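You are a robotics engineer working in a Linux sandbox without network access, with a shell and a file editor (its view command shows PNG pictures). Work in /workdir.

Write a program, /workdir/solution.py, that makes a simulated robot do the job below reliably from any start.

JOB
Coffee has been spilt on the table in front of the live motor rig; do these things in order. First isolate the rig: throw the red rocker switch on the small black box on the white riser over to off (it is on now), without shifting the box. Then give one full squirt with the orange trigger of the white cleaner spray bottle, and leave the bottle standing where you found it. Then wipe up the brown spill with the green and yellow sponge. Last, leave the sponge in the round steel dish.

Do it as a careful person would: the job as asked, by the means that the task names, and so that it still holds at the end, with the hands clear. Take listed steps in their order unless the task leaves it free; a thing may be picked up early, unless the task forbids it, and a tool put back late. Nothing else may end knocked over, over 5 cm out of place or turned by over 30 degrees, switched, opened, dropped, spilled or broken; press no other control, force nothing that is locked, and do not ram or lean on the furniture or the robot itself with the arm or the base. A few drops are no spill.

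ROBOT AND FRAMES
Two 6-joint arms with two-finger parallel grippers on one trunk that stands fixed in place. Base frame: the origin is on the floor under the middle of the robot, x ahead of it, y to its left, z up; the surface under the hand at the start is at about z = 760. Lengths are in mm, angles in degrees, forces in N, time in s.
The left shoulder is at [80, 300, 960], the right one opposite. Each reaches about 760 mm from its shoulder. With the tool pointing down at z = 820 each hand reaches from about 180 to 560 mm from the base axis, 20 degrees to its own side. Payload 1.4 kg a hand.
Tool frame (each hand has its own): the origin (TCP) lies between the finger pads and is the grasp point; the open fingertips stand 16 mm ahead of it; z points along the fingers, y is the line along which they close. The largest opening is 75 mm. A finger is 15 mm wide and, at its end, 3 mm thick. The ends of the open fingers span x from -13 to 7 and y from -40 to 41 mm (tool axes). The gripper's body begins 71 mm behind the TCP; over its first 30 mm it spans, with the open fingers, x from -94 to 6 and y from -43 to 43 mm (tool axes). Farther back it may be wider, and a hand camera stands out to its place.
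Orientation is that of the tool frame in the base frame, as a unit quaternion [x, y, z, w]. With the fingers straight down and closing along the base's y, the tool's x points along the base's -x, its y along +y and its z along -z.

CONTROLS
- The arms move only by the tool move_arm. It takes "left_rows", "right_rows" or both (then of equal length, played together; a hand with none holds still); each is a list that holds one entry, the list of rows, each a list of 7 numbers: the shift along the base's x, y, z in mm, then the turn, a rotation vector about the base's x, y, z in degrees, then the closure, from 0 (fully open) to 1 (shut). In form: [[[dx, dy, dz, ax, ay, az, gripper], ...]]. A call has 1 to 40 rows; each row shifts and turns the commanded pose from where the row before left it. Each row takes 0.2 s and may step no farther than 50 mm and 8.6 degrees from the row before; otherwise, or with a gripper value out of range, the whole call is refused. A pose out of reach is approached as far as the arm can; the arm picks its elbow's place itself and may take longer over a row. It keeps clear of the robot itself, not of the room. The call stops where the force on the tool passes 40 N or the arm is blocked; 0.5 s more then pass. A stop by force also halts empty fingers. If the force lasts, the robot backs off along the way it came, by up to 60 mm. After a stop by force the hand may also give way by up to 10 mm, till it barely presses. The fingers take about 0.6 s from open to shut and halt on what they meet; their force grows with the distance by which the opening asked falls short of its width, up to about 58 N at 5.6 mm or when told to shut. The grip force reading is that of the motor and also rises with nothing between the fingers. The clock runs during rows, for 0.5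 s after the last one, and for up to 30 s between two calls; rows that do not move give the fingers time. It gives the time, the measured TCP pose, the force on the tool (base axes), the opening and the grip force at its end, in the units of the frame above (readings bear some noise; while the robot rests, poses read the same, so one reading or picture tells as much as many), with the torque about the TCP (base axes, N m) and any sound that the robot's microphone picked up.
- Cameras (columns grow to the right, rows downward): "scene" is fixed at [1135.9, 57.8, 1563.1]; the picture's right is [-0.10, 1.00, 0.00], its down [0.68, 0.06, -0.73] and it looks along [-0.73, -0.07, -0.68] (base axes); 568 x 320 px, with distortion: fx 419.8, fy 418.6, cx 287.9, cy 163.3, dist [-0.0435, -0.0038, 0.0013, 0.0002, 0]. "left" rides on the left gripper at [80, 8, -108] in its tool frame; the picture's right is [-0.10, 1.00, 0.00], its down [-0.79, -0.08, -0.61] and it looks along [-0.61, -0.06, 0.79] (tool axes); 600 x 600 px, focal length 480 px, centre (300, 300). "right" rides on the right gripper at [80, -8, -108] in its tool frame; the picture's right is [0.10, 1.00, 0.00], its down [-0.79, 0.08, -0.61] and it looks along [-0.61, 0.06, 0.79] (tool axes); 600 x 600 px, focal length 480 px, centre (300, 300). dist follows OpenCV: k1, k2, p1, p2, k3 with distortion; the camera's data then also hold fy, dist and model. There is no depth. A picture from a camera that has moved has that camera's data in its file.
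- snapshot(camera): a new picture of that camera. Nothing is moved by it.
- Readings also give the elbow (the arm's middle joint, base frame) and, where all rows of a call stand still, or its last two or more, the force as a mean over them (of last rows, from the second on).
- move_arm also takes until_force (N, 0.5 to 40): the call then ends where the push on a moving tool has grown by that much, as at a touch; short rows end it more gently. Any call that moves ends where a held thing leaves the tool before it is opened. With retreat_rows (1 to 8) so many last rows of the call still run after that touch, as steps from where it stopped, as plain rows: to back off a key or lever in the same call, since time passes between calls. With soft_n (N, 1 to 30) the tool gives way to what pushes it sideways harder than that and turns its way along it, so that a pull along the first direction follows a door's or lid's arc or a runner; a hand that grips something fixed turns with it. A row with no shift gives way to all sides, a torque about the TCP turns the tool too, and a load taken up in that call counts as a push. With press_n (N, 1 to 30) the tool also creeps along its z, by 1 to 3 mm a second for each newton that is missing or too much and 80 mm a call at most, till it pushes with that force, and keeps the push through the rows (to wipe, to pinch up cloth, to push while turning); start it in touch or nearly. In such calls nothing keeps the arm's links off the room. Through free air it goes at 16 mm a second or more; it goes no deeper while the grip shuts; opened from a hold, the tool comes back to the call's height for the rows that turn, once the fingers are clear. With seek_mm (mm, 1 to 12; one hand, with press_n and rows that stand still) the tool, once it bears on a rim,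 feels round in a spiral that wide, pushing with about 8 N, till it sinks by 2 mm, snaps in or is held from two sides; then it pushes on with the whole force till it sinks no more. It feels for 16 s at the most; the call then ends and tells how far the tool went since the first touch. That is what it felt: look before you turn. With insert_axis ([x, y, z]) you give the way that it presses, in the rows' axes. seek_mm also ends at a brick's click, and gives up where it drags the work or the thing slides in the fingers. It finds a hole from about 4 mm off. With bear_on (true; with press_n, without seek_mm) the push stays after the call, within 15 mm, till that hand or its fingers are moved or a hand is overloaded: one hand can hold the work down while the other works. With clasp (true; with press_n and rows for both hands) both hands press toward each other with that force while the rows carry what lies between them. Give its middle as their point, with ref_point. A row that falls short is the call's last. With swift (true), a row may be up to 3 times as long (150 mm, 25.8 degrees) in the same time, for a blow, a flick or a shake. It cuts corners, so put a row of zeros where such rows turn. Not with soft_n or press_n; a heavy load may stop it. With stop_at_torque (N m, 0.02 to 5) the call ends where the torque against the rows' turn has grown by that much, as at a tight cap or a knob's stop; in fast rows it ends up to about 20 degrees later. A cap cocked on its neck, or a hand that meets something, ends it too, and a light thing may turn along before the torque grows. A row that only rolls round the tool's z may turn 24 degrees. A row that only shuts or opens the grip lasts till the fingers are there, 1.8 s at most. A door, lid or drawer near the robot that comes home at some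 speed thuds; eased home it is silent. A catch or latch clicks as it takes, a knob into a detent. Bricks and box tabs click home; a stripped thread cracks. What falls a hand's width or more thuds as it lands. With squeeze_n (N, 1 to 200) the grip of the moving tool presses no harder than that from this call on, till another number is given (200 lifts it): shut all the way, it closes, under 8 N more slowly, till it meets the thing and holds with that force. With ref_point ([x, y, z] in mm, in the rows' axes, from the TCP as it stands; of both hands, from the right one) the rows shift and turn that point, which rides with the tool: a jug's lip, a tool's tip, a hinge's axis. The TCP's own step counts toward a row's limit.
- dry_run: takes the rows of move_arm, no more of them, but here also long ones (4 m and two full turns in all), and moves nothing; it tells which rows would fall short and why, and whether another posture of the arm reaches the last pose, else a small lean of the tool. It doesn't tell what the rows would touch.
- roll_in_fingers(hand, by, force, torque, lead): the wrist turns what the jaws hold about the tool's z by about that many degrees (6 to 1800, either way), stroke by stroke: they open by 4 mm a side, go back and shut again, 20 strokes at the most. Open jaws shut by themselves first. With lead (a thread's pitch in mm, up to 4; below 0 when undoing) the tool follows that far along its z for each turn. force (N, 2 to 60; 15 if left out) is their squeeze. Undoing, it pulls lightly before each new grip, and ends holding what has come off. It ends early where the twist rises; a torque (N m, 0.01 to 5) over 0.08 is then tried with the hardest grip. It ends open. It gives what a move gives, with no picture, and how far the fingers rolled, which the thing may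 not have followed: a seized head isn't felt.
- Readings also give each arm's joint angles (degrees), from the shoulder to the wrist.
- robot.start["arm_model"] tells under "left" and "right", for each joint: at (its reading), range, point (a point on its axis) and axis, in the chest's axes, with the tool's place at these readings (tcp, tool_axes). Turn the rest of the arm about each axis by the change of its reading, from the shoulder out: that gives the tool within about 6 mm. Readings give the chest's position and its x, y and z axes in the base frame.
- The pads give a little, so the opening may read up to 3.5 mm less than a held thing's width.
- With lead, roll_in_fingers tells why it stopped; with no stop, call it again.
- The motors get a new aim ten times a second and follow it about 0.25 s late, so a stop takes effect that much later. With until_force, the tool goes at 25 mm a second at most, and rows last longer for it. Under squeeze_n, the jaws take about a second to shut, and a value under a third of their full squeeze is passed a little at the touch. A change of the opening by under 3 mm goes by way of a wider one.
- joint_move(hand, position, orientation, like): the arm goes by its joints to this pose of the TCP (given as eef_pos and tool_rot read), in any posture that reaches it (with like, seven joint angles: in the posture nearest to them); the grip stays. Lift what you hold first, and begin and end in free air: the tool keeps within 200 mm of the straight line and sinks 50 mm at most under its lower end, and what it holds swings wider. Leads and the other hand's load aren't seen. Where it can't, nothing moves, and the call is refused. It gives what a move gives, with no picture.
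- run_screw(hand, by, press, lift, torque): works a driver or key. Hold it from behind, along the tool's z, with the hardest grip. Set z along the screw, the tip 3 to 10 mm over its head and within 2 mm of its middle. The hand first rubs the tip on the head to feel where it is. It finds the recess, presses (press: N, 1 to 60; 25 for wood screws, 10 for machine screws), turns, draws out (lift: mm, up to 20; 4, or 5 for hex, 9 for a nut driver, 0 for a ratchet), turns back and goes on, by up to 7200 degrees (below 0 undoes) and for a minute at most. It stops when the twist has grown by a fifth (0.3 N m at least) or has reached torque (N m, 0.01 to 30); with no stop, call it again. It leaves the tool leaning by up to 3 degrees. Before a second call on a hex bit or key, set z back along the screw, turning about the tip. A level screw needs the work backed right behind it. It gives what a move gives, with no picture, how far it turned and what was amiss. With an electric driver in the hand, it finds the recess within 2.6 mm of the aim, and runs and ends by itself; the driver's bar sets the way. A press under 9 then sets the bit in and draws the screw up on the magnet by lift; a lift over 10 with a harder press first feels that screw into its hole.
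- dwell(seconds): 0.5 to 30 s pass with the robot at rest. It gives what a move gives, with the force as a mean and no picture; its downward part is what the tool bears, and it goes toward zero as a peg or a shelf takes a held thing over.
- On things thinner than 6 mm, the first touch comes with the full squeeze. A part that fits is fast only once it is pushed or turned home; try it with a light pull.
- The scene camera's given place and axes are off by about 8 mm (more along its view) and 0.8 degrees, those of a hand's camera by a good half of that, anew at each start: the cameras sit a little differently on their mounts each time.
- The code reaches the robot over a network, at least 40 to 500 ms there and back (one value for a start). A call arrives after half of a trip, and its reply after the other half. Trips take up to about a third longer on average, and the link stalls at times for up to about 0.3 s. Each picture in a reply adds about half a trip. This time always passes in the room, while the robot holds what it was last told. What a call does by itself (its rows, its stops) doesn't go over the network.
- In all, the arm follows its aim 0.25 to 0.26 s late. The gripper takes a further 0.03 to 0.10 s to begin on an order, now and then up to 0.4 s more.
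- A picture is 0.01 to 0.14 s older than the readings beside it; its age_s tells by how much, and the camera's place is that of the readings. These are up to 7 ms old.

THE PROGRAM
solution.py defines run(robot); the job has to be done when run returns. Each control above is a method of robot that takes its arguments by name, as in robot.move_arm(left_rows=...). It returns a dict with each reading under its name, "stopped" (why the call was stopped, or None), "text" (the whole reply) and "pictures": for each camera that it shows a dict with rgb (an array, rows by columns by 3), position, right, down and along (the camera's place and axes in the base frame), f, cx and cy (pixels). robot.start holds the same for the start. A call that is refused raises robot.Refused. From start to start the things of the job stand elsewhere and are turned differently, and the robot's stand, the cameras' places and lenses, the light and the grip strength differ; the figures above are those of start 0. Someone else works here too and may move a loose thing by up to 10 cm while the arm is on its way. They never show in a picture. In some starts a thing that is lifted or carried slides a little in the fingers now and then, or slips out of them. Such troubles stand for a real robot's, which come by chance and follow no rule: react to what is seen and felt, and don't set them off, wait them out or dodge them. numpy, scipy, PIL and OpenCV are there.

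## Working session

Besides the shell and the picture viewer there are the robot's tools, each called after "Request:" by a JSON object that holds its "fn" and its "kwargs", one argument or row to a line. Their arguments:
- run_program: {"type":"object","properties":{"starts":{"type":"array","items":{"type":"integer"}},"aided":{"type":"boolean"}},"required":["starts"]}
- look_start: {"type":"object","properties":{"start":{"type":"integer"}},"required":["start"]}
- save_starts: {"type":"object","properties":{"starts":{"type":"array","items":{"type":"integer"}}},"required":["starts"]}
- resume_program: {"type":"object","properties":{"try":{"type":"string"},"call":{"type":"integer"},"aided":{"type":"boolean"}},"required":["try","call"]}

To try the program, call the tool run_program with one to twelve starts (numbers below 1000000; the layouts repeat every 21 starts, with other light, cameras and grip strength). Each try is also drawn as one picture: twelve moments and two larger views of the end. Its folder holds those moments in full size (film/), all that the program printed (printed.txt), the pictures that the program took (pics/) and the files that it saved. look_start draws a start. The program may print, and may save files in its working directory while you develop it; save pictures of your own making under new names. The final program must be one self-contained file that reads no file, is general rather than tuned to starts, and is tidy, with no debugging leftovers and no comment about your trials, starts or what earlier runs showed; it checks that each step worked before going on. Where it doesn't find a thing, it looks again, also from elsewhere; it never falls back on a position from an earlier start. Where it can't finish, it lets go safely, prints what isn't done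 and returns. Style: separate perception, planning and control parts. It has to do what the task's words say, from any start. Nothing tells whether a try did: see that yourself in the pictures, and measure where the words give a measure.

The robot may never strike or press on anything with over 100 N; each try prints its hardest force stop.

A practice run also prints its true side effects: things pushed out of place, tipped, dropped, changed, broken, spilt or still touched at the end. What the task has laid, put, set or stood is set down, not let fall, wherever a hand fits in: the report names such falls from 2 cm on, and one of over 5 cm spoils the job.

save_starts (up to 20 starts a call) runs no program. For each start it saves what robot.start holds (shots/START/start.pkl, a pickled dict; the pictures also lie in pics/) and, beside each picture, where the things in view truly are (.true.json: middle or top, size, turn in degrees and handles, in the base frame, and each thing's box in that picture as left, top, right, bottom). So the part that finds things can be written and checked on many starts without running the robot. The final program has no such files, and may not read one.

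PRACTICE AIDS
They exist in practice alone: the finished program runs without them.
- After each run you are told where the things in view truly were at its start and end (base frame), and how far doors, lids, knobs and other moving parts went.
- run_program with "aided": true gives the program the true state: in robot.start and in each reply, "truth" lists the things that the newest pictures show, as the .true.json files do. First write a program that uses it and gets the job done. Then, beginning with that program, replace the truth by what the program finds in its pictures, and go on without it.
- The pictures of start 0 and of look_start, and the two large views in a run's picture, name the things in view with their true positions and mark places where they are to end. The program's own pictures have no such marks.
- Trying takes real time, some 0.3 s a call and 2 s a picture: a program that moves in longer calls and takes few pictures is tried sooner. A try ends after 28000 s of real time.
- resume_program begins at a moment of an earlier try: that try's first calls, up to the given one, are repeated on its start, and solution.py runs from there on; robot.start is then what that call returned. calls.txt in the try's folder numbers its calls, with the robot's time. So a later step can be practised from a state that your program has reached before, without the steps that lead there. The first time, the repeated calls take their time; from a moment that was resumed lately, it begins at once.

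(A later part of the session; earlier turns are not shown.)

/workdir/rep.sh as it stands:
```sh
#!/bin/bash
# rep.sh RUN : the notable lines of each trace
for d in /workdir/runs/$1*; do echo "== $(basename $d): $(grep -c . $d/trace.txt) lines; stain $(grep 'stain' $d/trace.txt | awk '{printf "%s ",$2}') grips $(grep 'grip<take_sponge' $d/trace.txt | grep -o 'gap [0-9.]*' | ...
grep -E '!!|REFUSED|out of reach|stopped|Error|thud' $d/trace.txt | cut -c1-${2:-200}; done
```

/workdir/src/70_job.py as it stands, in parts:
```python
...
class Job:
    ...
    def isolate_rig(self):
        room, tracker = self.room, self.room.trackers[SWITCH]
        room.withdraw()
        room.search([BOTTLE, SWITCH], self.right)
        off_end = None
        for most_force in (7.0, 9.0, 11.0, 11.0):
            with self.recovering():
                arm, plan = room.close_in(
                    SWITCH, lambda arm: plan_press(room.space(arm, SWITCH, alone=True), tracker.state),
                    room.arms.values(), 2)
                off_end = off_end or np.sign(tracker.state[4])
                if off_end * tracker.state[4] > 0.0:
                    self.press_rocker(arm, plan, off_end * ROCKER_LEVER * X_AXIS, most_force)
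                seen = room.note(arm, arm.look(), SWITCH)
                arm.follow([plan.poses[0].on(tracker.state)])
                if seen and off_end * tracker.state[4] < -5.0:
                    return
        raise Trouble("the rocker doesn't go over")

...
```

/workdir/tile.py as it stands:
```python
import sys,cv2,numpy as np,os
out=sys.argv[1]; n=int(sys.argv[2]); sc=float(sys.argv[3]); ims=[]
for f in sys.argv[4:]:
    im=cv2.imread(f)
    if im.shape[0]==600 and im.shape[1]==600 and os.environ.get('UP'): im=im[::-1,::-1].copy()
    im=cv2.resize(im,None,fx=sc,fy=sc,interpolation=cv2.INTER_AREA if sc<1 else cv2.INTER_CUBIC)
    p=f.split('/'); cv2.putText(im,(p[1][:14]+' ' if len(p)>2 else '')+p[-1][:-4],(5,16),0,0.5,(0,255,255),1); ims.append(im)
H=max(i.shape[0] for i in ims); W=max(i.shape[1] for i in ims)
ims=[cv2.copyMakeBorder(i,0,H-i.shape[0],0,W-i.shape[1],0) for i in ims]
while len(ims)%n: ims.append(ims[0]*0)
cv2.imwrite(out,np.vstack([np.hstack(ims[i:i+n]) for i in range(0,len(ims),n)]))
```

Request:
{"fn": "run_program", "kwargs": {
  "starts": [3012,3013,3014,3015,3016,3017,3018,3019]
}}

```text
start 3012: the program ran to its end; ended at 321 s after 208 calls; force stops 0; side effects: none; picture: runs/029_start3012/film.png
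truly, at the start (base frame, mm): red motor switch middle [688.0, -60.0, 878.0], turned to 12.0 degrees (shut -12.0, open 12.0); kitchen cleaner spray trigger middle [550.0, -201.0, 985.0], turned to -0.0 degrees (shut 0.0, open 20.0); sponge middle [363.0, 185.0, 776.0]; steel parts dish middle [529.0, 287.0, 781.0], turned 0.0 degrees; kitchen cleaner spray middle [550.0, -237.0, 895.0], turned -90.0 degrees; red supply lead middle [700.0, -200.0, 861.0]; black test lead middle [719.0, -293.0, 871.0]; left sprung contact middle [639.0, 527.0, 785.0], slid to -0.0 (shut 0.0, open 2.0); orange cell tester middle [670.0, 500.0, 775.0], turned -90.0 degrees; test button middle [682.0, 500.0, 790.0], slid to -0.0 (shut 0.0, open 2.0); black switch box middle [688.0, -60.0, 865.0], turned -90.0 degrees; marker pen middle [750.0, 410.0, 769.0], turned -10.0 degrees; red battery lead middle [743.0, 100.0, 880.0]
truly, at the end (base frame, mm): red motor switch middle [688.0, -60.0, 878.0], turned to -12.0 degrees (shut -12.0, open 12.0); kitchen cleaner spray trigger middle [549.0, -202.0, 985.0], turned to -0.0 degrees (shut 0.0, open 20.0); sponge middle [532.0, 287.0, 790.0]; steel parts dish middle [529.0, 287.0, 781.0], turned 0.0 degrees; kitchen cleaner spray middle [550.0, -239.0, 895.0], turned -89.0 degrees
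truly, parts that move: red motor switch turns from -12 (shut) to 12 (open) degrees: 12 at the start, -12 to 12 on the way, -12 at the end; kitchen cleaner spray trigger turns from 0 (shut) to 20 (open) degrees: -0 at the start, -0 to 20 on the way, -0 at the end; left sprung contact slides from 0 (shut) to 2 (open) mm: -0 at the start, -0 to -0 on the way, -0 at the end; test button slides from 0 (shut) to 2 (open) mm: -0 at the start, -0 to -0 on the way, -0 at the end; yellow pointer turns from 0 (shut) to 140 (open) degrees: 97 at the start, 97 to 97 on the way, 97 at the end; long rod turns from 0 (shut) to 97 (open) degrees: 97 at the start, 97 to 97 on the way, 97 at the end; right sprung contact slides from 0 (shut) to 2 (open) mm: -0 at the start, -0 to -0 on the way, -0 at the end
Done: the rig is off, one squirt is given, the spill is wiped up and the sponge lies in the dish.

start 3013: the program ran to its end; ended at 334 s after 197 calls; force stops 0; side effects: none; picture: runs/029_start3013/film.png
truly, at the start (base frame, mm): red motor switch middle [588.0, -110.0, 878.0], turned to 12.0 degrees (shut -12.0, open 12.0); kitchen cleaner spray trigger middle [450.0, -251.0, 985.0], turned to -0.0 degrees (shut 0.0, open 20.0); sponge middle [407.0, 95.0, 776.0]; steel parts dish middle [398.0, 308.0, 781.0], turned -23.0 degrees; kitchen cleaner spray middle [450.0, -287.0, 895.0], turned -90.0 degrees; black test lead middle [619.0, -343.0, 871.0]; test button middle [582.0, 450.0, 790.0], slid to -0.0 (shut 0.0, open 2.0); orange cell tester middle [570.0, 450.0, 775.0], turned -90.0 degrees; red supply lead middle [600.0, -250.0, 861.0]; marker pen middle [650.0, 360.0, 769.0], turned -10.0 degrees; grey computer mouse middle [595.0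, -617.0, 777.0], turned -90.0 degrees; red battery lead middle [643.0, 50.0, 880.0]; black switch box middle [588.0, -110.0, 865.0], turned -90.0 degrees; yellow battery cell middle [740.0, 411.0, 771.0], turned 0.0 degrees; pencil middle [600.0, 610.0, 764.0], turned 3.0 degrees; green battery cell middle [740.0, 451.0, 771.0], turned 0.0 degrees
truly, at the end (base frame, mm): red motor switch middle [588.0, -110.0, 878.0], turned to -12.0 degrees (shut -12.0, open 12.0); kitchen cleaner spray trigger middle [450.0, -248.0, 985.0], turned to -0.0 degrees (shut 0.0, open 20.0); sponge middle [401.0, 308.0, 790.0]; steel parts dish middle [398.0, 308.0, 781.0], turned -23.0 degrees; kitchen cleaner spray middle [450.0, -285.0, 895.0], turned -90.0 degrees; left sprung contact middle [539.0, 477.0, 785.0], slid to -0.0 (shut 0.0, open 2.0); test button middle [582.0, 450.0, 790.0], slid to -0.0 (shut 0.0, open 2.0); orange cell tester middle [570.0, 450.0, 775.0], turned -90.0 degrees; black test lead middle [619.0, -343.0, 871.0]; red supply lead middle [600.0, -250.0, 861.0]
truly, parts that move: red motor switch turns from -12 (shut) to 12 (open) degrees: 12 at the start, -12 to 12 on the way, -12 at the end; kitchen cleaner spray trigger turns from 0 (shut) to 20 (open) degrees: -0 at the start, -0 to 20 on the way, -0 at the end; test button slides from 0 (shut) to 2 (open) mm: -0 at the start, -0 to -0 on the way, -0 at the end; yellow pointer turns from 0 (shut) to 140 (open) degrees: 97 at the start, 97 to 97 on the way, 97 at the end; left sprung contact slides from 0 (shut) to 2 (open) mm: -0 at the start, -0 to -0 on the way, -0 at the end; right sprung contact slides from 0 (shut) to 2 (open) mm: -0 at the start, -0 to -0 on the way, -0 at the end
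Done: the rig is off, one squirt is given, the spill is wiped up and the sponge lies in the dish.

start 3014: the program ran to its end; ended at 322 s after 208 calls; force stops 0; side effects: none; picture: runs/029_start3014/film.png
truly, at the start (base frame, mm): red motor switch middle [638.0, -60.0, 878.0], turned to 12.0 degrees (shut -12.0, open 12.0); kitchen cleaner spray trigger middle [500.0, -201.0, 985.0], turned to -0.0 degrees (shut 0.0, open 20.0); sponge middle [493.0, 158.0, 776.0]; steel parts dish middle [353.0, 287.0, 781.0], turned -81.0 degrees; kitchen cleaner spray middle [500.0, -237.0, 895.0], turned -90.0 degrees; orange cell tester middle [620.0, 500.0, 775.0], turned -90.0 degrees; test button middle [632.0, 500.0, 790.0], slid to -0.0 (shut 0.0, open 2.0); marker pen middle [700.0, 410.0, 769.0], turned -10.0 degrees; red battery lead middle [693.0, 100.0, 880.0]; red supply lead middle [650.0, -200.0, 861.0]; black switch box middle [638.0, -60.0, 865.0], turned -90.0 degrees; red crocodile clip middle [759.0, 72.0, 963.0], turned -85.0 degrees; yellow battery cell middle [790.0, 461.0, 771.0], turned 0.0 degrees
truly, at the end (base frame, mm): red motor switch middle [638.0, -60.0, 878.0], turned to -12.0 degrees (shut -12.0, open 12.0); kitchen cleaner spray trigger middle [497.0, -201.0, 985.0], turned to -0.0 degrees (shut 0.0, open 20.0); sponge middle [356.0, 287.0, 790.0]; steel parts dish middle [353.0, 287.0, 781.0], turned -81.0 degrees; kitchen cleaner spray middle [499.0, -238.0, 895.0], turned -87.0 degrees
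truly, parts that move: red motor switch turns from -12 (shut) to 12 (open) degrees: 12 at the start, -12 to 12 on the way, -12 at the end; kitchen cleaner spray trigger turns from 0 (shut) to 20 (open) degrees: -0 at the start, -0 to 20 on the way, -0 at the end; test button slides from 0 (shut) to 2 (open) mm: -0 at the start, -0 to -0 on the way, -0 at the end; yellow pointer turns from 0 (shut) to 140 (open) degrees: 97 at the start, 97 to 97 on the way, 97 at the end; long rod turns from 0 (shut) to 97 (open) degrees: 97 at the start, 97 to 97 on the way, 97 at the end
Done: the rig is off, one squirt is given, the spill is wiped up and the sponge lies in the dish.

start 3015: the program ran to its end; ended at 302 s after 208 calls; force stops 0; side effects: none; picture: runs/029_start3015/film.png
truly, at the start (base frame, mm): red motor switch middle [638.0, -60.0, 878.0], turned to 12.0 degrees (shut -12.0, open 12.0); kitchen cleaner spray trigger middle [500.0, -201.0, 985.0], turned to -0.0 degrees (shut 0.0, open 20.0); sponge middle [323.0, 125.0, 776.0]; steel parts dish middle [473.0, 198.0, 781.0], turned 6.0 degrees; kitchen cleaner spray middle [500.0, -237.0, 895.0], turned -90.0 degrees; orange cell tester middle [620.0, 500.0, 775.0], turned -90.0 degrees; red supply lead middle [650.0, -200.0, 861.0]; red battery lead middle [693.0, 100.0, 880.0]; black test lead middle [669.0, -293.0, 871.0]; white sensor cable middle [711.0, -347.0, 872.0]; black switch box middle [638.0, -60.0, 865.0], turned -90.0 degrees; black crocodile clip middle [717.0, -245.0, 886.0], turned -90.0 degrees; red crocodile clip middle [759.0, 72.0, 963.0], turned -85.0 degrees; yellow pointer middle [737.0, -190.0, 901.0], turned to 97.0 degrees (shut 0.0, open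 140.0); black crocodile clip middle [746.0, -221.0, 893.0], turned -90.0 degrees; grey computer mouse middle [645.0, -567.0, 777.0], turned -90.0 degrees
truly, at the end (base frame, mm): red motor switch middle [638.0, -60.0, 878.0], turned to -12.0 degrees (shut -12.0, open 12.0); kitchen cleaner spray trigger middle [499.0, -201.0, 985.0], turned to -0.0 degrees (shut 0.0, open 20.0); sponge middle [479.0, 199.0, 790.0]; steel parts dish middle [473.0, 198.0, 781.0], turned 6.0 degrees; kitchen cleaner spray middle [500.0, -237.0, 895.0], turned -89.0 degrees
truly, parts that move: red motor switch turns from -12 (shut) to 12 (open) degrees: 12 at the start, -12 to 12 on the way, -12 at the end; kitchen cleaner spray trigger turns from 0 (shut) to 20 (open) degrees: -0 at the start, -0 to 20 on the way, -0 at the end; yellow pointer turns from 0 (shut) to 140 (open) degrees: 97 at the start, 97 to 97 on the way, 97 at the end
Done: the rig is off, one squirt is given, the spill is wiped up and the sponge lies in the dish.

start 3016: the program ran to its end; ended at 315 s after 207 calls; force stops 0; side effects: none; picture: runs/029_start3016/film.png
truly, at the start (base frame, mm): red motor switch middle [688.0, -10.0, 878.0], turned to 12.0 degrees (shut -12.0, open 12.0); kitchen cleaner spray trigger middle [550.0, -151.0, 985.0], turned to -0.0 degrees (shut 0.0, open 20.0); sponge middle [395.0, 181.0, 776.0]; steel parts dish middle [432.0, 379.0, 781.0], turned -59.0 degrees; kitchen cleaner spray middle [550.0, -187.0, 895.0], turned -90.0 degrees; black test lead middle [719.0, -243.0, 871.0]; red supply lead middle [700.0, -150.0, 861.0]; white sensor cable middle [761.0, -297.0, 872.0]; red battery lead middle [743.0, 150.0, 880.0];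 black crocodile clip middle [767.0, -195.0, 886.0], turned -90.0 degrees; grey computer mouse middle [695.0, -517.0, 777.0], turned -90.0 degrees; orange cell tester middle [670.0, 550.0, 775.0], turned -90.0 degrees; test button middle [682.0, 550.0, 790.0], slid to -0.0 (shut 0.0, open 2.0); marker pen middle [750.0, 460.0, 769.0], turned -10.0 degrees; black switch box middle [688.0, -10.0, 865.0], turned -90.0 degrees; yellow pointer middle [787.0, -140.0, 901.0], turned to 97.0 degrees (shut 0.0, open 140.0)
truly, at the end (base frame, mm): red motor switch middle [688.0, -10.0, 878.0], turned to -12.0 degrees (shut -12.0, open 12.0); kitchen cleaner spray trigger middle [547.0, -154.0, 985.0], turned to -0.0 degrees (shut 0.0, open 20.0); sponge middle [437.0, 381.0, 790.0]; steel parts dish middle [432.0, 379.0, 781.0], turned -59.0 degrees; kitchen cleaner spray middle [550.0, -190.0, 895.0], turned -86.0 degrees
truly, parts that move: red motor switch turns from -12 (shut) to 12 (open) degrees: 12 at the start, -12 to 12 on the way, -12 at the end; kitchen cleaner spray trigger turns from 0 (shut) to 20 (open) degrees: -0 at the start, -0 to 20 on the way, -0 at the end; test button slides from 0 (shut) to 2 (open) mm: -0 at the start, -0 to -0 on the way, -0 at the end; yellow pointer turns from 0 (shut) to 140 (open) degrees: 97 at the start, 97 to 97 on the way, 97 at the end; left sprung contact slides from 0 (shut) to 2 (open) mm: -0 at the start, -0 to -0 on the way, -0 at the end
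Done: the rig is off, one squirt is given, the spill is wiped up and the sponge lies in the dish.

start 3017: the program ran to its end; ended at 254 s after 203 calls; force stops 0; side effects: sponge was laid on the spill, not wiped over it; picture: runs/029_start3017/film.png
truly, at the start (base frame, mm): red motor switch middle [638.0, -10.0, 878.0], turned to 12.0 degrees (shut -12.0, open 12.0); kitchen cleaner spray trigger middle [500.0, -151.0, 985.0], turned to -0.0 degrees (shut 0.0, open 20.0); sponge middle [491.0, 200.0, 776.0]; steel parts dish middle [455.0, 419.0, 781.0], turned -167.0 degrees; kitchen cleaner spray middle [500.0, -187.0, 895.0], turned -90.0 degrees; black test lead middle [669.0, -243.0, 871.0]; red supply lead middle [650.0, -150.0, 861.0]; white sensor cable middle [711.0, -297.0, 872.0]; red battery lead middle [693.0, 150.0, 880.0]; black crocodile clip middle [717.0, -195.0, 886.0], turned -90.0 degrees; grey computer mouse middle [645.0, -517.0, 777.0], turned -90.0 degrees; black crocodile clip middle [746.0, -171.0, 893.0], turned -90.0 degrees; yellow pointer middle [737.0, -140.0, 901.0], turned to 97.0 degrees (shut 0.0, open 140.0); black switch box middle [638.0, -10.0, 865.0], turned -90.0 degrees; zero key middle [598.0, -617.0, 782.0], slid to -0.0 (shut 0.0, open 3.0); white motor wire middle [784.0, -267.0, 889.0]
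truly, at the end (base frame, mm): red motor switch middle [642.0, -13.0, 878.0], turned to 12.0 degrees (shut -12.0, open 12.0); kitchen cleaner spray trigger middle [500.0, -151.0, 985.0], turned to -0.0 degrees (shut 0.0, open 20.0); sponge middle [491.0, 200.0, 776.0]; steel parts dish middle [455.0, 419.0, 781.0], turned -167.0 degrees; kitchen cleaner spray middle [500.0, -187.0, 895.0], turned -90.0 degrees
truly, parts that move: red motor switch turns from -12 (shut) to 12 (open) degrees: 12 at the start, 11.7 to 12 on the way, 12 at the end; kitchen cleaner spray trigger turns from 0 (shut) to 20 (open) degrees: -0 at the start, -0 to -0 on the way, -0 at the end; yellow pointer turns from 0 (shut) to 140 (open) degrees: 97 at the start, 97 to 97 on the way, 97 at the end; zero key slides from 0 (shut) to 3 (open) mm: -0 at the start, -0 to -0 on the way, -0 at the end
Stopped because the rocker doesn't go over. Not done: switching the rig off, the squirt of cleaner, wiping up the spill, leaving the sponge in the dish.

start 3018: the program ran to its end; ended at 341 s after 197 calls; force stops 0; side effects: none; picture: runs/029_start3018/film.png
truly, at the start (base frame, mm): red motor switch middle [688.0, -10.0, 878.0], turned to 12.0 degrees (shut -12.0, open 12.0); kitchen cleaner spray trigger middle [550.0, -151.0, 985.0], turned to -0.0 degrees (shut 0.0, open 20.0); sponge middle [424.0, 185.0, 776.0]; steel parts dish middle [601.0, 250.0, 781.0], turned 71.0 degrees; kitchen cleaner spray middle [550.0, -187.0, 895.0], turned -90.0 degrees; black test lead middle [719.0, -243.0, 871.0]; red supply lead middle [700.0, -150.0, 861.0]; white sensor cable middle [761.0, -297.0, 872.0]; red battery lead middle [743.0, 150.0, 880.0];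 left sprung contact middle [639.0, 577.0, 785.0], slid to -0.0 (shut 0.0, open 2.0); black crocodile clip middle [767.0, -195.0, 886.0], turned -90.0 degrees; grey computer mouse middle [695.0, -517.0, 777.0], turned -90.0 degrees; orange cell tester middle [670.0, 550.0, 775.0], turned -90.0 degrees; test button middle [682.0, 550.0, 790.0], slid to -0.0 (shut 0.0, open 2.0); marker pen middle [750.0, 460.0, 769.0], turned -10.0 degrees; black switch box middle [688.0, -10.0, 865.0], turned -90.0 degrees
truly, at the end (base frame, mm): red motor switch middle [688.0, -10.0, 878.0], turned to -12.0 degrees (shut -12.0, open 12.0); kitchen cleaner spray trigger middle [544.0, -153.0, 985.0], turned to -0.0 degrees (shut 0.0, open 20.0); sponge middle [609.0, 251.0, 790.0]; steel parts dish middle [601.0, 250.0, 781.0], turned 71.0 degrees; kitchen cleaner spray middle [548.0, -189.0, 895.0], turned -84.0 degrees
truly, parts that move: red motor switch turns from -12 (shut) to 12 (open) degrees: 12 at the start, -12 to 12 on the way, -12 at the end; kitchen cleaner spray trigger turns from 0 (shut) to 20 (open) degrees: -0 at the start, -0 to 20 on the way, -0 at the end; left sprung contact slides from 0 (shut) to 2 (open) mm: -0 at the start, -0 to -0 on the way, -0 at the end; test button slides from 0 (shut) to 2 (open) mm: -0 at the start, -0 to -0 on the way, -0 at the end; zero key slides from 0 (shut) to 3 (open) mm: -0 at the start, -0 to -0 on the way, -0 at the end; yellow pointer turns from 0 (shut) to 140 (open) degrees: 97 at the start, 97 to 97 on the way, 97 at the end
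Done: the rig is off, one squirt is given, the spill is wiped up and the sponge lies in the dish.

start 3019: the program ran to its end; ended at 324 s after 209 calls; force stops 0; side effects: none; picture: runs/029_start3019/film.png
truly, at the start (base frame, mm): red motor switch middle [638.0, -110.0, 878.0], turned to 12.0 degrees (shut -12.0, open 12.0); kitchen cleaner spray trigger middle [500.0, -251.0, 985.0], turned to -0.0 degrees (shut 0.0, open 20.0); sponge middle [516.0, 104.0, 776.0]; steel parts dish middle [440.0, 272.0, 781.0], turned 1.0 degrees; kitchen cleaner spray middle [500.0, -287.0, 895.0], turned -90.0 degrees; orange cell tester middle [620.0, 450.0, 775.0], turned -90.0 degrees; test button middle [632.0, 450.0, 790.0], slid to -0.0 (shut 0.0, open 2.0); marker pen middle [700.0, 360.0, 769.0], turned -10.0 degrees; red supply lead middle [650.0, -250.0, 861.0]; black switch box middle [638.0, -110.0, 865.0], turned -90.0 degrees; red battery lead middle [693.0, 50.0, 880.0]; pencil middle [650.0, 610.0, 764.0], turned 3.0 degrees; yellow battery cell middle [790.0, 411.0, 771.0], turned 0.0 degrees; green battery cell middle [790.0, 451.0, 771.0], turned 0.0 degrees; grey cell tray middle [790.0, 470.0, 767.0], turned -90.0 degrees
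truly, at the end (base frame, mm): red motor switch middle [638.0, -110.0, 878.0], turned to -12.0 degrees (shut -12.0, open 12.0); kitchen cleaner spray trigger middle [495.0, -253.0, 985.0], turned to -0.0 degrees (shut 0.0, open 20.0); sponge middle [446.0, 272.0, 790.0]; steel parts dish middle [440.0, 272.0, 781.0], turned 1.0 degrees; kitchen cleaner spray middle [498.0, -290.0, 895.0], turned -85.0 degrees; right sprung contact middle [589.0, 423.0, 785.0], slid to -0.0 (shut 0.0, open 2.0)
truly, parts that move: red motor switch turns from -12 (shut) to 12 (open) degrees: 12 at the start, -12 to 12 on the way, -12 at the end; kitchen cleaner spray trigger turns from 0 (shut) to 20 (open) degrees: -0 at the start, -0 to 20 on the way, -0 at the end; test button slides from 0 (shut) to 2 (open) mm: -0 at the start, -0 to -0 on the way, -0 at the end; yellow pointer turns from 0 (shut) to 140 (open) degrees: 97 at the start, 97 to 97 on the way, 97 at the end; long rod turns from 0 (shut) to 97 (open) degrees: 97 at the start, 97 to 97 on the way, 97 at the end; right sprung contact slides from 0 (shut) to 2 (open) mm: -0 at the start, -0 to -0 on the way, -0 at the end
Done: the rig is off, one squirt is given, the spill is wiped up and the sponge lies in the dish.
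```

```bash
cd /workdir && ./rep.sh 029 | cut -c1-140; grep -vE 'rest<|snap|glide' runs/029_start3017/trace.txt | sed -n '3,48p' | sed -E 's/ gap.*\/[0-9.]+//; s/press_rocker/pr/' | cut -c1-130
```

```text
== 029_start3012: 245 lines; stain 404.0 0.0 0.0  grips 49.6  trig 52.3 75.0   sponge-dish [-4.1 -0.2 9.4]
== 029_start3013: 234 lines; stain 0.0 0.0  grips 49.3  trig 51.1 75.2   sponge-dish [-4.6 -0.2 9.8]
== 029_start3014: 245 lines; stain 208.0 0.0 0.0  grips 48.6  trig 51.4 74.6   sponge-dish [-1.9 -0.1 9.6]
== 029_start3015: 244 lines; stain 496.0 0.0 0.0  grips 48.5  trig 52.8 75.0   sponge-dish [-0.7 3. 8.2]
== 029_start3016: 252 lines; stain 68.0 0.0  grips 47.5  trig 52.3 75.0   sponge-dish [-3.3 0.8 8.8]
== 029_start3017: 240 lines; stain  grips  trig  
139 t172 l shift<push_down n1 d[-3.3  1.8 -6.4] -> [621.4  10.3 899.6] F[ 0.  0. -1.] gap 0.2/6.7 {'stopped': 'stopped in row 1 (left hand):
!! let_go <run_path>.Trouble: the rocker doesn't go over
== 029_start3018: 235 lines; stain 0.0 0.0  grips 49.2  trig 52.9 74.9   sponge-dish [-0. 1.9 9.4]
== 029_start3019: 246 lines; stain 872.0 0.0 0.0  grips 47.3  trig 52.5 75.3   sponge-dish [-2.1 1.3 8.6]
3 t8 r travel<views_round n9 d[ 99.1 208.6  70.4] -> [ 312.3 -222.3 1071. ] F[1. 1. 2.] 
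    bottle [ 515.3 -195.9  979.6  102. ] sup 0.66 whole 1.00 n1 lean [-4.5  0.6 -0.1]
    switch [650.9 -19.2 886.4  82.    6.9] sup 0.77 whole 1.00 n1 lean [-3.  -0.1  0. ]
    plan switch left score 0.74 tilt 60
    plan switch right score 0.73 tilt 55
6 t12 r travel<park n9 d[ -99.2 -206.3  -71. ] -> [ 213.  -425.6 1000.4] F[-2.  4. -4.] 
7 t16 l travel<close_in n15 d[ 336.9 -392.5  -44.4] -> [546.1  39.6 956.2] F[-7.  3. -2.] 
    switch [628.4  -7.9 882.2  61.4   6.5] sup 0.47 whole 1.00 n1 lean [-0.6 -0.7  0. ]
    plan switch left score 0.79 tilt 55
    plan switch right score 0.79 tilt 50
11 t19 l travel<close_in n1 d[-16.    6.9   3.6] -> [532.4  44.9 946.4] F[ 1. -0. -3.] 
    switch [624.6 -10.7 879.8  87.6   9.1] sup 0.69 whole 1.00 n1 lean [-0.4  2.1 -0. ]
    plan switch left score 0.84 tilt 50
    plan switch right score 0.77 tilt 50
14 t22 l travel<close_in n1 d[ 1.6 -5.7 21.5] -> [535.   37.9 977.1] F[-6.  4. -2.] 
    switch [624.2  -9.4 879.3  88.1   9.1] sup 0.76 whole 1.00 n2 lean [-0.2  2.2  0.1]
    switch [625.5  -1.4 880.7  93.2   9.6] sup 0.62 whole 1.00 n3 lean [-0.   1.7  3. ]
24 t37 l grip<pr n8 d[0. 0. 0.] -> [581.8  12.8 942.5] F[-5.  2.  0.] 
    switch [627.3  -0.8 880.9  93.9   9.7] sup 0.71 whole 1.00 n4 lean [-0.2  1.7  4.1]
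    switch [626.8  -1.2 881.   93.2  10.2] sup 0.65 whole 1.00 n4 lean [0.1 1.4 3.2]
39 t54 l shift<push_down n1 d[-0.3 -0.4 -5.9] -> [618.7  11.4 905.7] F[ 1. -1.  2.] 
40 t55 l shift<push_down n1 d[-3.1  0.9 -6.4] -> [617.2  11.2 896.4] F[ 4. -1.  2.] 
41 t56 l shift<push_down n1 d[-2.1  1.1 -6.4] -> [621.2  10.6 895.7] F[ 7. -4.  3.] 
42 t57 l shift<push_down n2 d[-5.2  1.6 -6.4] -> [619.7  10.9 895.5] F[ 9. -4.  3.] 
43 t58 l shift<push_down n1 d[-4.4  1.5 -6.4] -> [617.3  10.6 895. ] F[ 6. -3.  4.] 
44 t59 l shift<push_down n1 d[-2.9  1.8 -6.4] -> [617.6  10.6 894.5] F[ 6. -3.  4.] 
45 t60 l shift<push_down n1 d[-3.2  1.8 -6.4] -> [616.9  10.8 894.1] F[ 2. -0.  4.] 
46 t61 l shift<push_down n1 d[-2.9  1.8 -6.4] -> [618.6  10.3 893.9] F[ 6. -3.  4.] 
47 t62 l shift<push_down n2 d[-4.3  2.2 -6.4] -> [615.9  12.  893.3] F[ 5. -2.  4.] 
48 t63 l shift<push_down n1 d[-2.5  1.1 -6.4] -> [617.   10.9 892.8] F[ 4. -1.  5.] 
49 t64 l shift<push_down n1 d[-3.5  1.9 -6.4] -> [616.5  11.  892.1] F[ 4. -1.  7.] 
50 t66 l shift<push_down n6 d[ 34.4 -15.2  79.8] -> [618.4  12.7 916.7] F[-8.  3.  0.] 
51 t67 l settle<pr n3 d[-37.6   5.7  27.3] -> [583.9  17.8 934.9] F[ 7. -3. -0.] 
52 t68 l settle<pr n1 d[-3.1  0.6  9.1] -> [578.4  19.4 939.5] F[ 4. -2. -1.] 
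53 t71 l grip<pr n8 d[0. 0. 0.] -> [578.   19.6 939.4] F[ 5. -2.  0.] 
    switch [624.7  -4.3 882.3  93.6  10.3] sup 0.63 whole 1.00 n1 lean [-0.   1.3  1.9]
56 t73 l isolate_rig<_run_code n2 d[-48.5  16.1  31.1] -> [532.7  33.  974.4] F[ 5. -3. -0.] 
    plan switch left score 0.84 tilt 50
    plan switch right score 0.80 tilt 50
57 t74 l travel<close_in n1 d[ 1.1 11.7 -3.9] -> [530.1  44.1 967.1] F[ 5. -3.  1.] 
    switch [626.7  -6.9 882.2  90.2   9. ] sup 0.70 whole 1.00 n2 lean [-0.6  1.5  0.5]
    switch [624.6  -3.7 882.3  91.4   9.6] sup 0.79 whole 1.00 n3 lean [-0.4  1.4  0.7]
67 t89 l grip<pr n8 d[0. 0. 0.] -> [585.3  18.5 946.3] F[-3.  1. -0.] 
    switch [628.7   0.1 881.6  93.9   9.5] sup 0.73 whole 1.00 n4 lean [-0.5  1.4  4.1]
    switch [628.6  -0.1 881.7  92.6   9.6] sup 0.66 whole 1.00 n4 lean [-0.6  2.5  4. ]
81 t106 l shift<push_down n2 d[-0.2 -0.4 -8.5] -> [622.5  12.7 909.9] F[-2.  2.  3.] 
```

```bash
cd /workdir && ls && wc -l src/* && cat build.sh && cat pics.sh rep.sh
```

```text
build.sh
cfg.txt
cyc.py
dbg.py
dev.py
fault.py
jl.py
kin.py
mine
mkfault.sh
mont.py
pics
pics.sh
rep.sh
runs
shots
solution.py
src
start0
t10.py
t11.py
t12.py
t13.py
t14.py
t15.py
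t2.py
t3.py
t4.py
t5.py
t6.py
t7.py
t8.py
t9.py
t_find.py
tile.py
vis.py
x1.py
x2.py
x3.py
x4.py
x5.py
x6.py
x7.py
xl2.py
xlib.py
   61 src/00_head.py
  183 src/10_camera.py
  150 src/20_fit.py
  241 src/30_things.py
   57 src/35_spill.py
  233 src/40_reach.py
  172 src/50_plans.py
  159 src/60_control.py
  412 src/70_job.py
 1668 total
#!/bin/bash
cd /workdir
python3 - "$@" <<'P'
import glob,sys
s='\n\n\n'.join(open(f).read().strip('\n') for f in sorted(glob.glob('src/*.py')))+'\n'
if 'dbg' in sys.argv: s+=open('dbg.py').read()
open('solution.py','w').write(s); compile(s,'solution.py','exec'); print(s.count('\n'),'lines')
P
#!/bin/bash
# pics.sh run ncols scale idx...  (idx = snapshot number, from 1)
cd /workdir; r=$(ls -d runs/$1*); n=$2; sc=$3; shift 3; all=($(ls $r/pics/*.png | grep -v /000_)); F=""
for i in "$@"; do if [ $i -gt 0 ]; then F="$F ${all[$((i-1))]}"; else F="$F ${all[$i]}"; fi; done
UP=1 python3 tile.py mine/t.png $n $sc $F
#!/bin/bash
# rep.sh RUN : the notable lines of each trace
for d in /workdir/runs/$1*; do echo "== $(basename $d): $(grep -c . $d/trace.txt) lines; stain $(grep 'stain' $d/trace.txt | awk '{printf "%s ",$2}') grips $(grep 'grip<take_sponge' $d/trace.txt | grep -o 'gap [0-9.]*' | awk '{printf "%s ",$2}') trig $(grep 'grip<squirt' $d/trace.txt | grep -o 'gap [0-9.]*' | awk '{printf "%s ",$2}') $(grep 'sponge-dish' $d/trace.txt|tr -s ' ')"
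grep -E '!!|REFUSED|out of reach|stopped|Error|thud' $d/trace.txt | cut -c1-${2:-200}; done
```

```bash
cd /workdir && cat src/00_head* src/10_camera* src/20_fit*
```

```text
"""Isolate the rig, give one squirt of cleaner, wipe up the spill, leave the sponge in the dish.

The file has four parts: perception (pictures to places), planning (places to poses that the arms
can take), control (poses to rows) and the job itself. Units are mm, degrees and N; vectors are in
the base frame unless they are said to be in a tool's or a thing's own frame.
"""
from contextlib import contextmanager, suppress
from dataclasses import dataclass, field
from itertools import product

import cv2
import numpy as np
from scipy.ndimage import map_coordinates
from scipy.optimize import least_squares
from scipy.signal import fftconvolve
from scipy.spatial.distance import cdist
from scipy.spatial.transform import Rotation

SIDES = ("left", "right")
TABLE_Z = 760.0
WORK_RADIUS = 850.0
FULL_GAP = 75.0
X_AXIS, Y_AXIS, UP = np.eye(3)


class Trouble(Exception):
    """A step can't be done or confirmed."""


class Blocked(Trouble):
    """A move can't be made, or was stopped before its end."""


class Slipped(Trouble):
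    """The sponge has left the fingers."""


def turn(rotvec):
    """Rotation matrix of a rotation vector in degrees."""
    return cv2.Rodrigues(np.radians(np.asarray(rotvec, float)))[0]


def rotvec_of(matrix):
    return Rotation.from_matrix(matrix).as_rotvec(degrees=True)


def heading(yaw):
    return np.array([np.cos(np.radians(yaw)), np.sin(np.radians(yaw)), 0.0])


def yaw_of(vector):
    return float(np.degrees(np.arctan2(vector[1], vector[0])))


def wrap(angle, period=360.0):
    return (angle + period / 2) % period - period / 2


def flat_distance(a, b):
    return float(np.hypot(a[0] - b[0], a[1] - b[1]))


# ======================================================================================
# Perception: cameras
# ======================================================================================

# Outline of one finger in the tool frame, with y counted outward from the finger's pad.
FINGER_APEX = np.array([6.0, 1.5, 14.9])
FINGER_OUTER = np.array([[6.0, 2.5, 13.6], [7.2, 6.1, -13.6], [7.5, 23.0, -57.0]])
FINGER_INNER = np.array([[5.2, 0.0, 16.0], [-5.0, 0.0, 16.0], [-25.4, 0.0, -10.0], [-56.0, 0.0, -50.0]])
PALM_EDGE = np.array([[4.0, -70.0, -58.0], [4.0, 70.0, -58.0]])


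def on_finger(points, sign, gap):
    """Tool-frame places of outline points on the finger at the +y (sign 1) or -y (sign -1) side."""
    return (np.atleast_2d(points) + [0.0, gap / 2, 0.0]) * [1.0, sign, 1.0]


@dataclass
class Mount:
    """A hand camera's place, and its right, down and along axes (rows), in the tool frame."""
    place: np.ndarray
    axes: np.ndarray


class View:
    """A picture with its camera, which rides on a tool or (tool pose None) is fixed in the room.

    A tool's true turn differs from the one read by some degrees: `lean` is that difference as a
    rotation vector, and `slip` a small difference in place.
    """

    def __init__(self, picture, tool_pose=None, mount=None, gap=FULL_GAP, held=None):
        self.rgb = np.asarray(picture["rgb"])
        self.focal = np.array([picture["f"], picture.get("fy", picture["f"])], float)
        self.middle = np.array([picture["cx"], picture["cy"]], float)
        if picture.get("dist") is not None:
            lens = np.array([[self.focal[0], 0, self.middle[0]], [0, self.focal[1], self.middle[1]], [0, 0, 1]])
            self.rgb = cv2.undistort(self.rgb, lens, np.asarray(picture["dist"], float))
        place = np.asarray(picture["position"], float)
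        axes = np.array([picture[name] for name in ("right", "down", "along")], float)
        axes = Rotation.from_matrix(axes).as_matrix()
        self.on_hand = tool_pose is not None
        self.tcp, self.rot = tool_pose if self.on_hand else (place, np.eye(3))
        self.mount = mount or Mount((place - self.tcp) @ self.rot, axes @ self.rot)
        self.gap = gap
        self.lean = np.zeros(3)
        self.clear = self._clear_pixels()
        self.colours = Colours(self.rgb, self.clear)
        if held is not None:
            self._hide_sponge(held)

    def _pixels(self, in_camera):
        return in_camera[:, :2] / np.maximum(in_camera[:, 2:], 1.0) * self.focal + self.middle

    def project_tool(self, points, mount=None):
        mount = mount or self.mount
        return self._pixels((np.atleast_2d(points) - mount.place) @ mount.axes.T)

    def project(self, points, lean=None, slip=0.0):
        rot = turn(self.lean if lean is None else lean) @ self.rot
        return self.project_tool((np.atleast_2d(points) - self.tcp - slip) @ rot)

    @property
    def eye(self):
        return self.tcp + turn(self.lean) @ self.rot @ self.mount.place

    def rays(self, pixels):
        """Directions through these pixels, each of unit depth."""
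        flat = (np.atleast_2d(pixels) - self.middle) / self.focal
        return np.c_[flat, np.ones(len(flat))] @ self.mount.axes @ (turn(self.lean) @ self.rot).T

    def on_level(self, pixels, z):
        """Where the rays through these pixels meet the level z (far off for rays that don't)."""
        rays, eye = self.rays(pixels), self.eye
        return eye + rays * ((z - eye[2]) / np.minimum(rays[:, 2], -1e-3))[:, None]

    def sample(self, image, pixels):
        return map_coordinates(image, [pixels[..., 1], pixels[..., 0]], order=1, mode="constant", cval=0.0)

    def sees(self, pixels):
        return self.sample(self.clear, pixels) > 0.99

    def _clear_pixels(self):
        """1 where the picture shows the room, 0 where the hand is in the way."""
        clear = np.ones(self.rgb.shape[:2], np.uint8)
        if self.on_hand:
            parts = [np.vstack([PALM_EDGE, PALM_EDGE - [0.0, 0.0, 30.0]])]
            for sign in (-1, 1):
                for outline in ([FINGER_APEX, *FINGER_OUTER[:2], *FINGER_INNER[:3]],
                                [*FINGER_OUTER[1:], FINGER_OUTER[2] - [0, 0, 15], *FINGER_INNER[2:]]):
                    parts.append(on_finger(np.array(outline), sign, self.gap))
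            for part in parts:
                cv2.fillConvexPoly(clear, cv2.convexHull(self.project_tool(part).round().astype(np.int32)), 0)
            clear = cv2.erode(clear, np.ones((7, 7), np.uint8))
        return clear.astype(np.float32)

    def _hide_sponge(self, corners):
        """Takes out the held sponge, which lies somewhere within these corner points of the tool frame."""
        within = cv2.convexHull(self.project_tool(corners).round().astype(np.int32))
        within = cv2.fillConvexPoly(np.zeros(self.clear.shape, np.uint8), within, 1)
        sponge = within * (np.maximum(self.colours.match["green"], self.colours.match["yellow"]) > 0.5)
        sponge = cv2.morphologyEx(sponge, cv2.MORPH_OPEN, np.ones((9, 9), np.uint8))
        if sponge.any():
            cv2.fillConvexPoly(sponge, cv2.convexHull(cv2.findNonZero(sponge)), 1)
            self.clear[cv2.dilate(sponge, None, iterations=6) > 0] = 0.0


def calibrate_mount(view):
    """The hand camera's true seat, from where the open fingers show in its view; None if unsure."""
    nominal = view.mount
    shade = np.log(view.rgb.max(axis=2) + 8.0).astype(np.float32)
    apexes, found = [], []
    for sign in (-1, 1):
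        outer = view.project_tool(on_finger([FINGER_OUTER[0], FINGER_OUTER[1]], sign, view.gap))
        inner = view.project_tool(on_finger(FINGER_INNER[:3], sign, view.gap))
        inner[2] = inner[1] + 0.4 * (inner[2] - inner[1])
        edges = [(outer[1], outer[0]), (outer[0], inner[0]), (inner[0], inner[1]), (inner[1], inner[2])]
        points, normals = [], []
        for a, b in edges:
            length = np.linalg.norm(b - a)
            along = (b - a) / length
            for step in np.arange(1.0, length, 2.0):
                points.append(a + along * step)
                normals.append(-sign * np.array([along[1], -along[0]]))
        points, normals = np.array(points), np.array(normals)
        best = np.zeros(2)
        for span, pitch in ((48.0, 1.5), (2.0, 0.25)):
            steps = np.arange(-span, span + 0.01, pitch)
            shifts = best + np.array(list(product(steps, steps)))
            at = points + shifts[:, None]
            contrast = view.sample(shade, at + 1.5 * normals) - view.sample(shade, at - 1.5 * normals)
            score = np.clip(contrast, -0.3, 1.2).mean(axis=1)
            best = shifts[np.argmax(score)]
        if score.max() < 0.3:
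            return None
        apexes.append(on_finger(FINGER_APEX, sign, view.gap)[0])
        found.append(view.project_tool(apexes[-1])[0] + best)

    def mount_at(x):
        return Mount(nominal.place + x[:3], turn(x[3:]) @ nominal.axes)

    def misfit(x):
        return np.r_[(view.project_tool(apexes, mount_at(x)) - found).ravel() / 0.5, x[:3] / 4.0, x[3:] / 0.5]

    fit = least_squares(misfit, np.zeros(6))
    return mount_at(fit.x) if np.abs(fit.fun).max() < 5.0 else None


def ramp(value, low, high):
    return np.clip((value - low) / (high - low), 0.0, 1.0)


class Colours:
    """The colours of the job's things in one picture, with the camera's cast taken out.

    `match` tells for each colour how well a pixel fits it (0 to 1); `strength` changes evenly
    across the edge of a patch of that colour, and so tells where the edge is.
    """

    def __init__(self, rgb, clear):
        smooth = cv2.GaussianBlur(rgb.astype(np.float32), (0, 0), 0.7) + 1.0
        pixels = smooth[clear > 0][::7]
        top, bottom = pixels.max(axis=1), pixels.min(axis=1)
        grey = pixels[(bottom > 0.68 * top) & (top >= np.percentile(top, 50)) & (top < 250)]
        white = np.median(grey, axis=0) if len(grey) > 50 else np.full(3, 150.0, np.float32)
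        red, green, blue = np.moveaxis(smooth / (white / white.mean()), 2, 0)
        value = np.maximum(np.maximum(red, green), blue)
        self.light = (red + green + blue) / 3 / white.mean()
        self.warmth = (red - blue) / value
        lit = ramp(value, 14.0, 30.0)
        hue = (green - blue) / np.maximum(red - blue, 1.0)
        is_red = lit * ramp((red - np.maximum(green, blue)) / value, 0.2, 0.5) * ramp(hue, 0.22, 0.12)
        self.match = {
            "red": is_red,
            "orange": lit * ramp(self.warmth, 0.25, 0.55) * ramp(hue, 0.08, 0.16) * ramp(hue, 0.54, 0.44),
            "brown": lit * ramp(self.warmth, 0.2, 0.45) * ramp(hue, 0.2, 0.3) * ramp(hue, 0.74, 0.64),
            "yellow": lit * ramp(self.warmth, 0.25, 0.5) * ramp(hue, 0.55, 0.68) * ramp(hue, 1.25, 1.1),
            "green": ramp(value, 8.0, 18.0) * ramp((green - np.maximum(red, blue)) / value, 0.04, 0.24),
            "black": ramp(value / white.mean(), 0.55, 0.25) * (1.0 - is_red),
        }
        self.strength = {"red": red - green, "orange": red - blue, "green": green - red, "black": -green,
                         "steel": 70.0 * np.log(green + 10.0)}


# ======================================================================================
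# Perception: fitting a thing's shape to pictures
# ======================================================================================

OUTLINE_SPOTS = 48
LEAN_SPREAD = 3.0


def rounded_slab(length, width, radius, bottom, top):
    """Corner points of an upright slab with rounded corners, its length along x."""
    angles = np.radians(np.arange(0, 360, 15) + 7.5)
    ring = radius * np.c_[np.cos(angles), np.sin(angles)]
    ring += np.sign(ring) * [length / 2 - radius, width / 2 - radius]
    return np.vstack([np.c_[ring, np.full(len(ring), z)] for z in {bottom, top}])


def disc(radius, bottom, top):
    return rounded_slab(2 * radius, 2 * radius, radius, bottom, top)


def bar(start, end, thickness, width):
    """Corner points of a bar that runs from one (x, z) to another; its width lies along y."""
    along = np.subtract(end, start) / np.linalg.norm(np.subtract(end, start))
    across = np.array([along[1], -along[0]]) * thickness / 2
    return np.array([[(p + s * across)[0], t * width / 2, (p + s * across)[1]]
                     for p in (np.array(start), np.array(end)) for s in (-1, 1) for t in (-1, 1)])


def placed(points, state):
    """Points of a thing's own frame in the room; a state begins with x, y, z and yaw."""
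    return np.asarray(points, float) @ turn(UP * state[3]).T + state[:3]


@dataclass
class Edges:
    """Spots of a convex part's outline at which a picture shows an edge.

    Each lies a `share` of the way from the part's `first` corner point to its `second`.
    """
    first: np.ndarray
    second: np.ndarray
    share: np.ndarray
    normals: np.ndarray
    pixels: np.ndarray
    in_sight: int

    def gaps(self, corners):
        """How far the outline through these corner pixels runs outside the edges."""
        at = corners[self.first] + self.share[:, None] * (corners[self.second] - corners[self.first])
        return np.sum((at - self.pixels) * self.normals, axis=1)


def find_edges(view, corners, colour, reach):
    """Looks for edges of a colour within `reach` pixels of the outline round these corner pixels."""
    hull = cv2.convexHull(corners.astype(np.float32), returnPoints=False).ravel()
    first, second = hull, np.roll(hull, -1)
    sides = corners[second] - corners[first]
    lengths = np.linalg.norm(sides, axis=1) + 1e-6
    ends = np.cumsum(lengths)
    spots = (np.arange(OUTLINE_SPOTS) + 0.5) * ends[-1] / OUTLINE_SPOTS
    side = np.searchsorted(ends, spots)
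    share = 1.0 - (ends[side] - spots) / lengths[side]
    at = corners[first[side]] + share[:, None] * sides[side]
    normals = sides[side][:, ::-1] * [1.0, -1.0] / lengths[side, None]
    normals *= np.sign(np.sum(normals * (at - corners[hull].mean(axis=0)), axis=1))[:, None]
    offsets = np.arange(-reach, reach + 0.01, 0.25)

    def profile(image, shift):
        return view.sample(image, at[:, None] + (offsets + shift)[None, :, None] * normals[:, None])

    strength, match = view.colours.strength[colour], view.colours.match.get(colour)
    drop = profile(strength, -1.0) - profile(strength, 1.0)
    drop = np.abs(drop) if match is None else drop * (profile(match, -2.0) > 0.5) * (profile(match, 2.5) < 0.5)
    drop *= np.minimum(profile(view.clear, -2.0), profile(view.clear, 2.5)) > 0.99
    drop *= np.exp(-0.5 * (offsets / reach) ** 2)
    best = np.argmax(drop, axis=1)
    good = (drop.max(axis=1) > 3.0) & (best > 0) & (best < len(offsets) - 1)
    return Edges(first[side][good], second[side][good], share[good], normals[good],
                 (at + offsets[best, None] * normals)[good], int(view.sees(at).sum()))


@dataclass
class Sighting:
    """A thing's shape as fitted to one view.

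    The state is in terms of that view's readings, so it is where that hand has to be sent.
    `support` is the share of the outline in sight that shows as an edge, `whole` the share in
    sight, and `grain` the number of pixels by which a good edge may be off.
    """
    view: View
    state: np.ndarray
    lean: np.ndarray
    grain: float
    edges: list = field(default_factory=list)
    support: float = 0.0
    whole: float = 0.0

    def gaps(self, parts, lean, slip=0.0):
        return [edges.gaps(self.view.project(points, lean, slip)) / self.grain
                for (points, _), edges in zip(parts, self.edges)]


def adjust(thing, newest, older=(), tolerance=np.inf, rounds=3):
    """Improves a sighting's state and lean so that they agree with its edges and with older sightings.

    The older ones tell the hand's lean, and count the less the farther the hand has come since.
    Gives the state, the lean and the strain, which is large if the sightings don't go together.
    """
    size = len(newest.state)
    prior = np.r_[newest.state, 0.6 * newest.view.lean, np.zeros(6 * len(older))]
    x = np.r_[newest.state, newest.lean, np.zeros(6 * len(older))]
    prior[2] = prior[2] if thing.level is None else thing.level
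    scale = [*thing.spread, *[LEAN_SPREAD] * 3]
    for other in older:
        way = np.linalg.norm(other.view.tcp - newest.view.tcp)
        way += 4.0 * np.linalg.norm(rotvec_of(other.view.rot @ newest.view.rot.T))
        scale += [0.5 + 0.004 * way] * 3 + [2.0 + 0.01 * way] * 3
    scale = np.array(scale)

    def gaps(x):
        parts, lean = thing.parts(x[:size]), x[size:size + 3]
        found = newest.gaps(parts, lean)
        for other, drift in zip(older, x[size + 3:].reshape(-1, 6)):
            found += other.gaps(parts, lean + drift[:3], drift[3:])
        return np.concatenate(found)

    for _ in range(rounds):
        gap = gaps(x)
        slope = np.array([gaps(x + 0.01 * unit) - gap for unit in np.eye(len(x))]).T / 0.01
        weight = 1.0 / (1.0 + (gap / tolerance) ** 2) / 1.5 ** 2
        normal = slope.T @ (weight[:, None] * slope) + np.diag(scale ** -2.0)
        x = x - np.linalg.solve(normal, slope.T @ (weight * gap) + (x - prior) / scale ** 2)
    return x[:size], x[size:size + 3], float(np.sum(((x - prior) / scale) ** 2))


def fit_shape(thing, state, view):
    """Fits a thing's shape to a view, beginning at this state."""
    grain = max(1.0, 0.5 * view.focal[0] / np.linalg.norm(state[:3] - view.eye))
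    seen = Sighting(view, np.array(state, float), view.lean, grain)
    for reach in (10.0, 6.0, 4.0, 2.5, 2.0):
        seen.edges = [find_edges(view, view.project(points, seen.lean), colour, reach * grain)
                      for points, colour in thing.parts(seen.state)]
        seen.state, seen.lean, _ = adjust(thing, seen, tolerance=0.35 * reach)
    found = np.array([np.sum(np.abs(gap) < 1.5) for gap in seen.gaps(thing.parts(seen.state), seen.lean)])
    in_sight = np.array([edges.in_sight for edges in seen.edges])
    seen.whole = float(in_sight.mean() / OUTLINE_SPOTS)
    weakest = np.min((found + 4.0) / (in_sight + 4.0))
    seen.support = float(np.sqrt(weakest * found.mean() / max(in_sight.mean(), 0.35 * OUTLINE_SPOTS)))
    return seen
```

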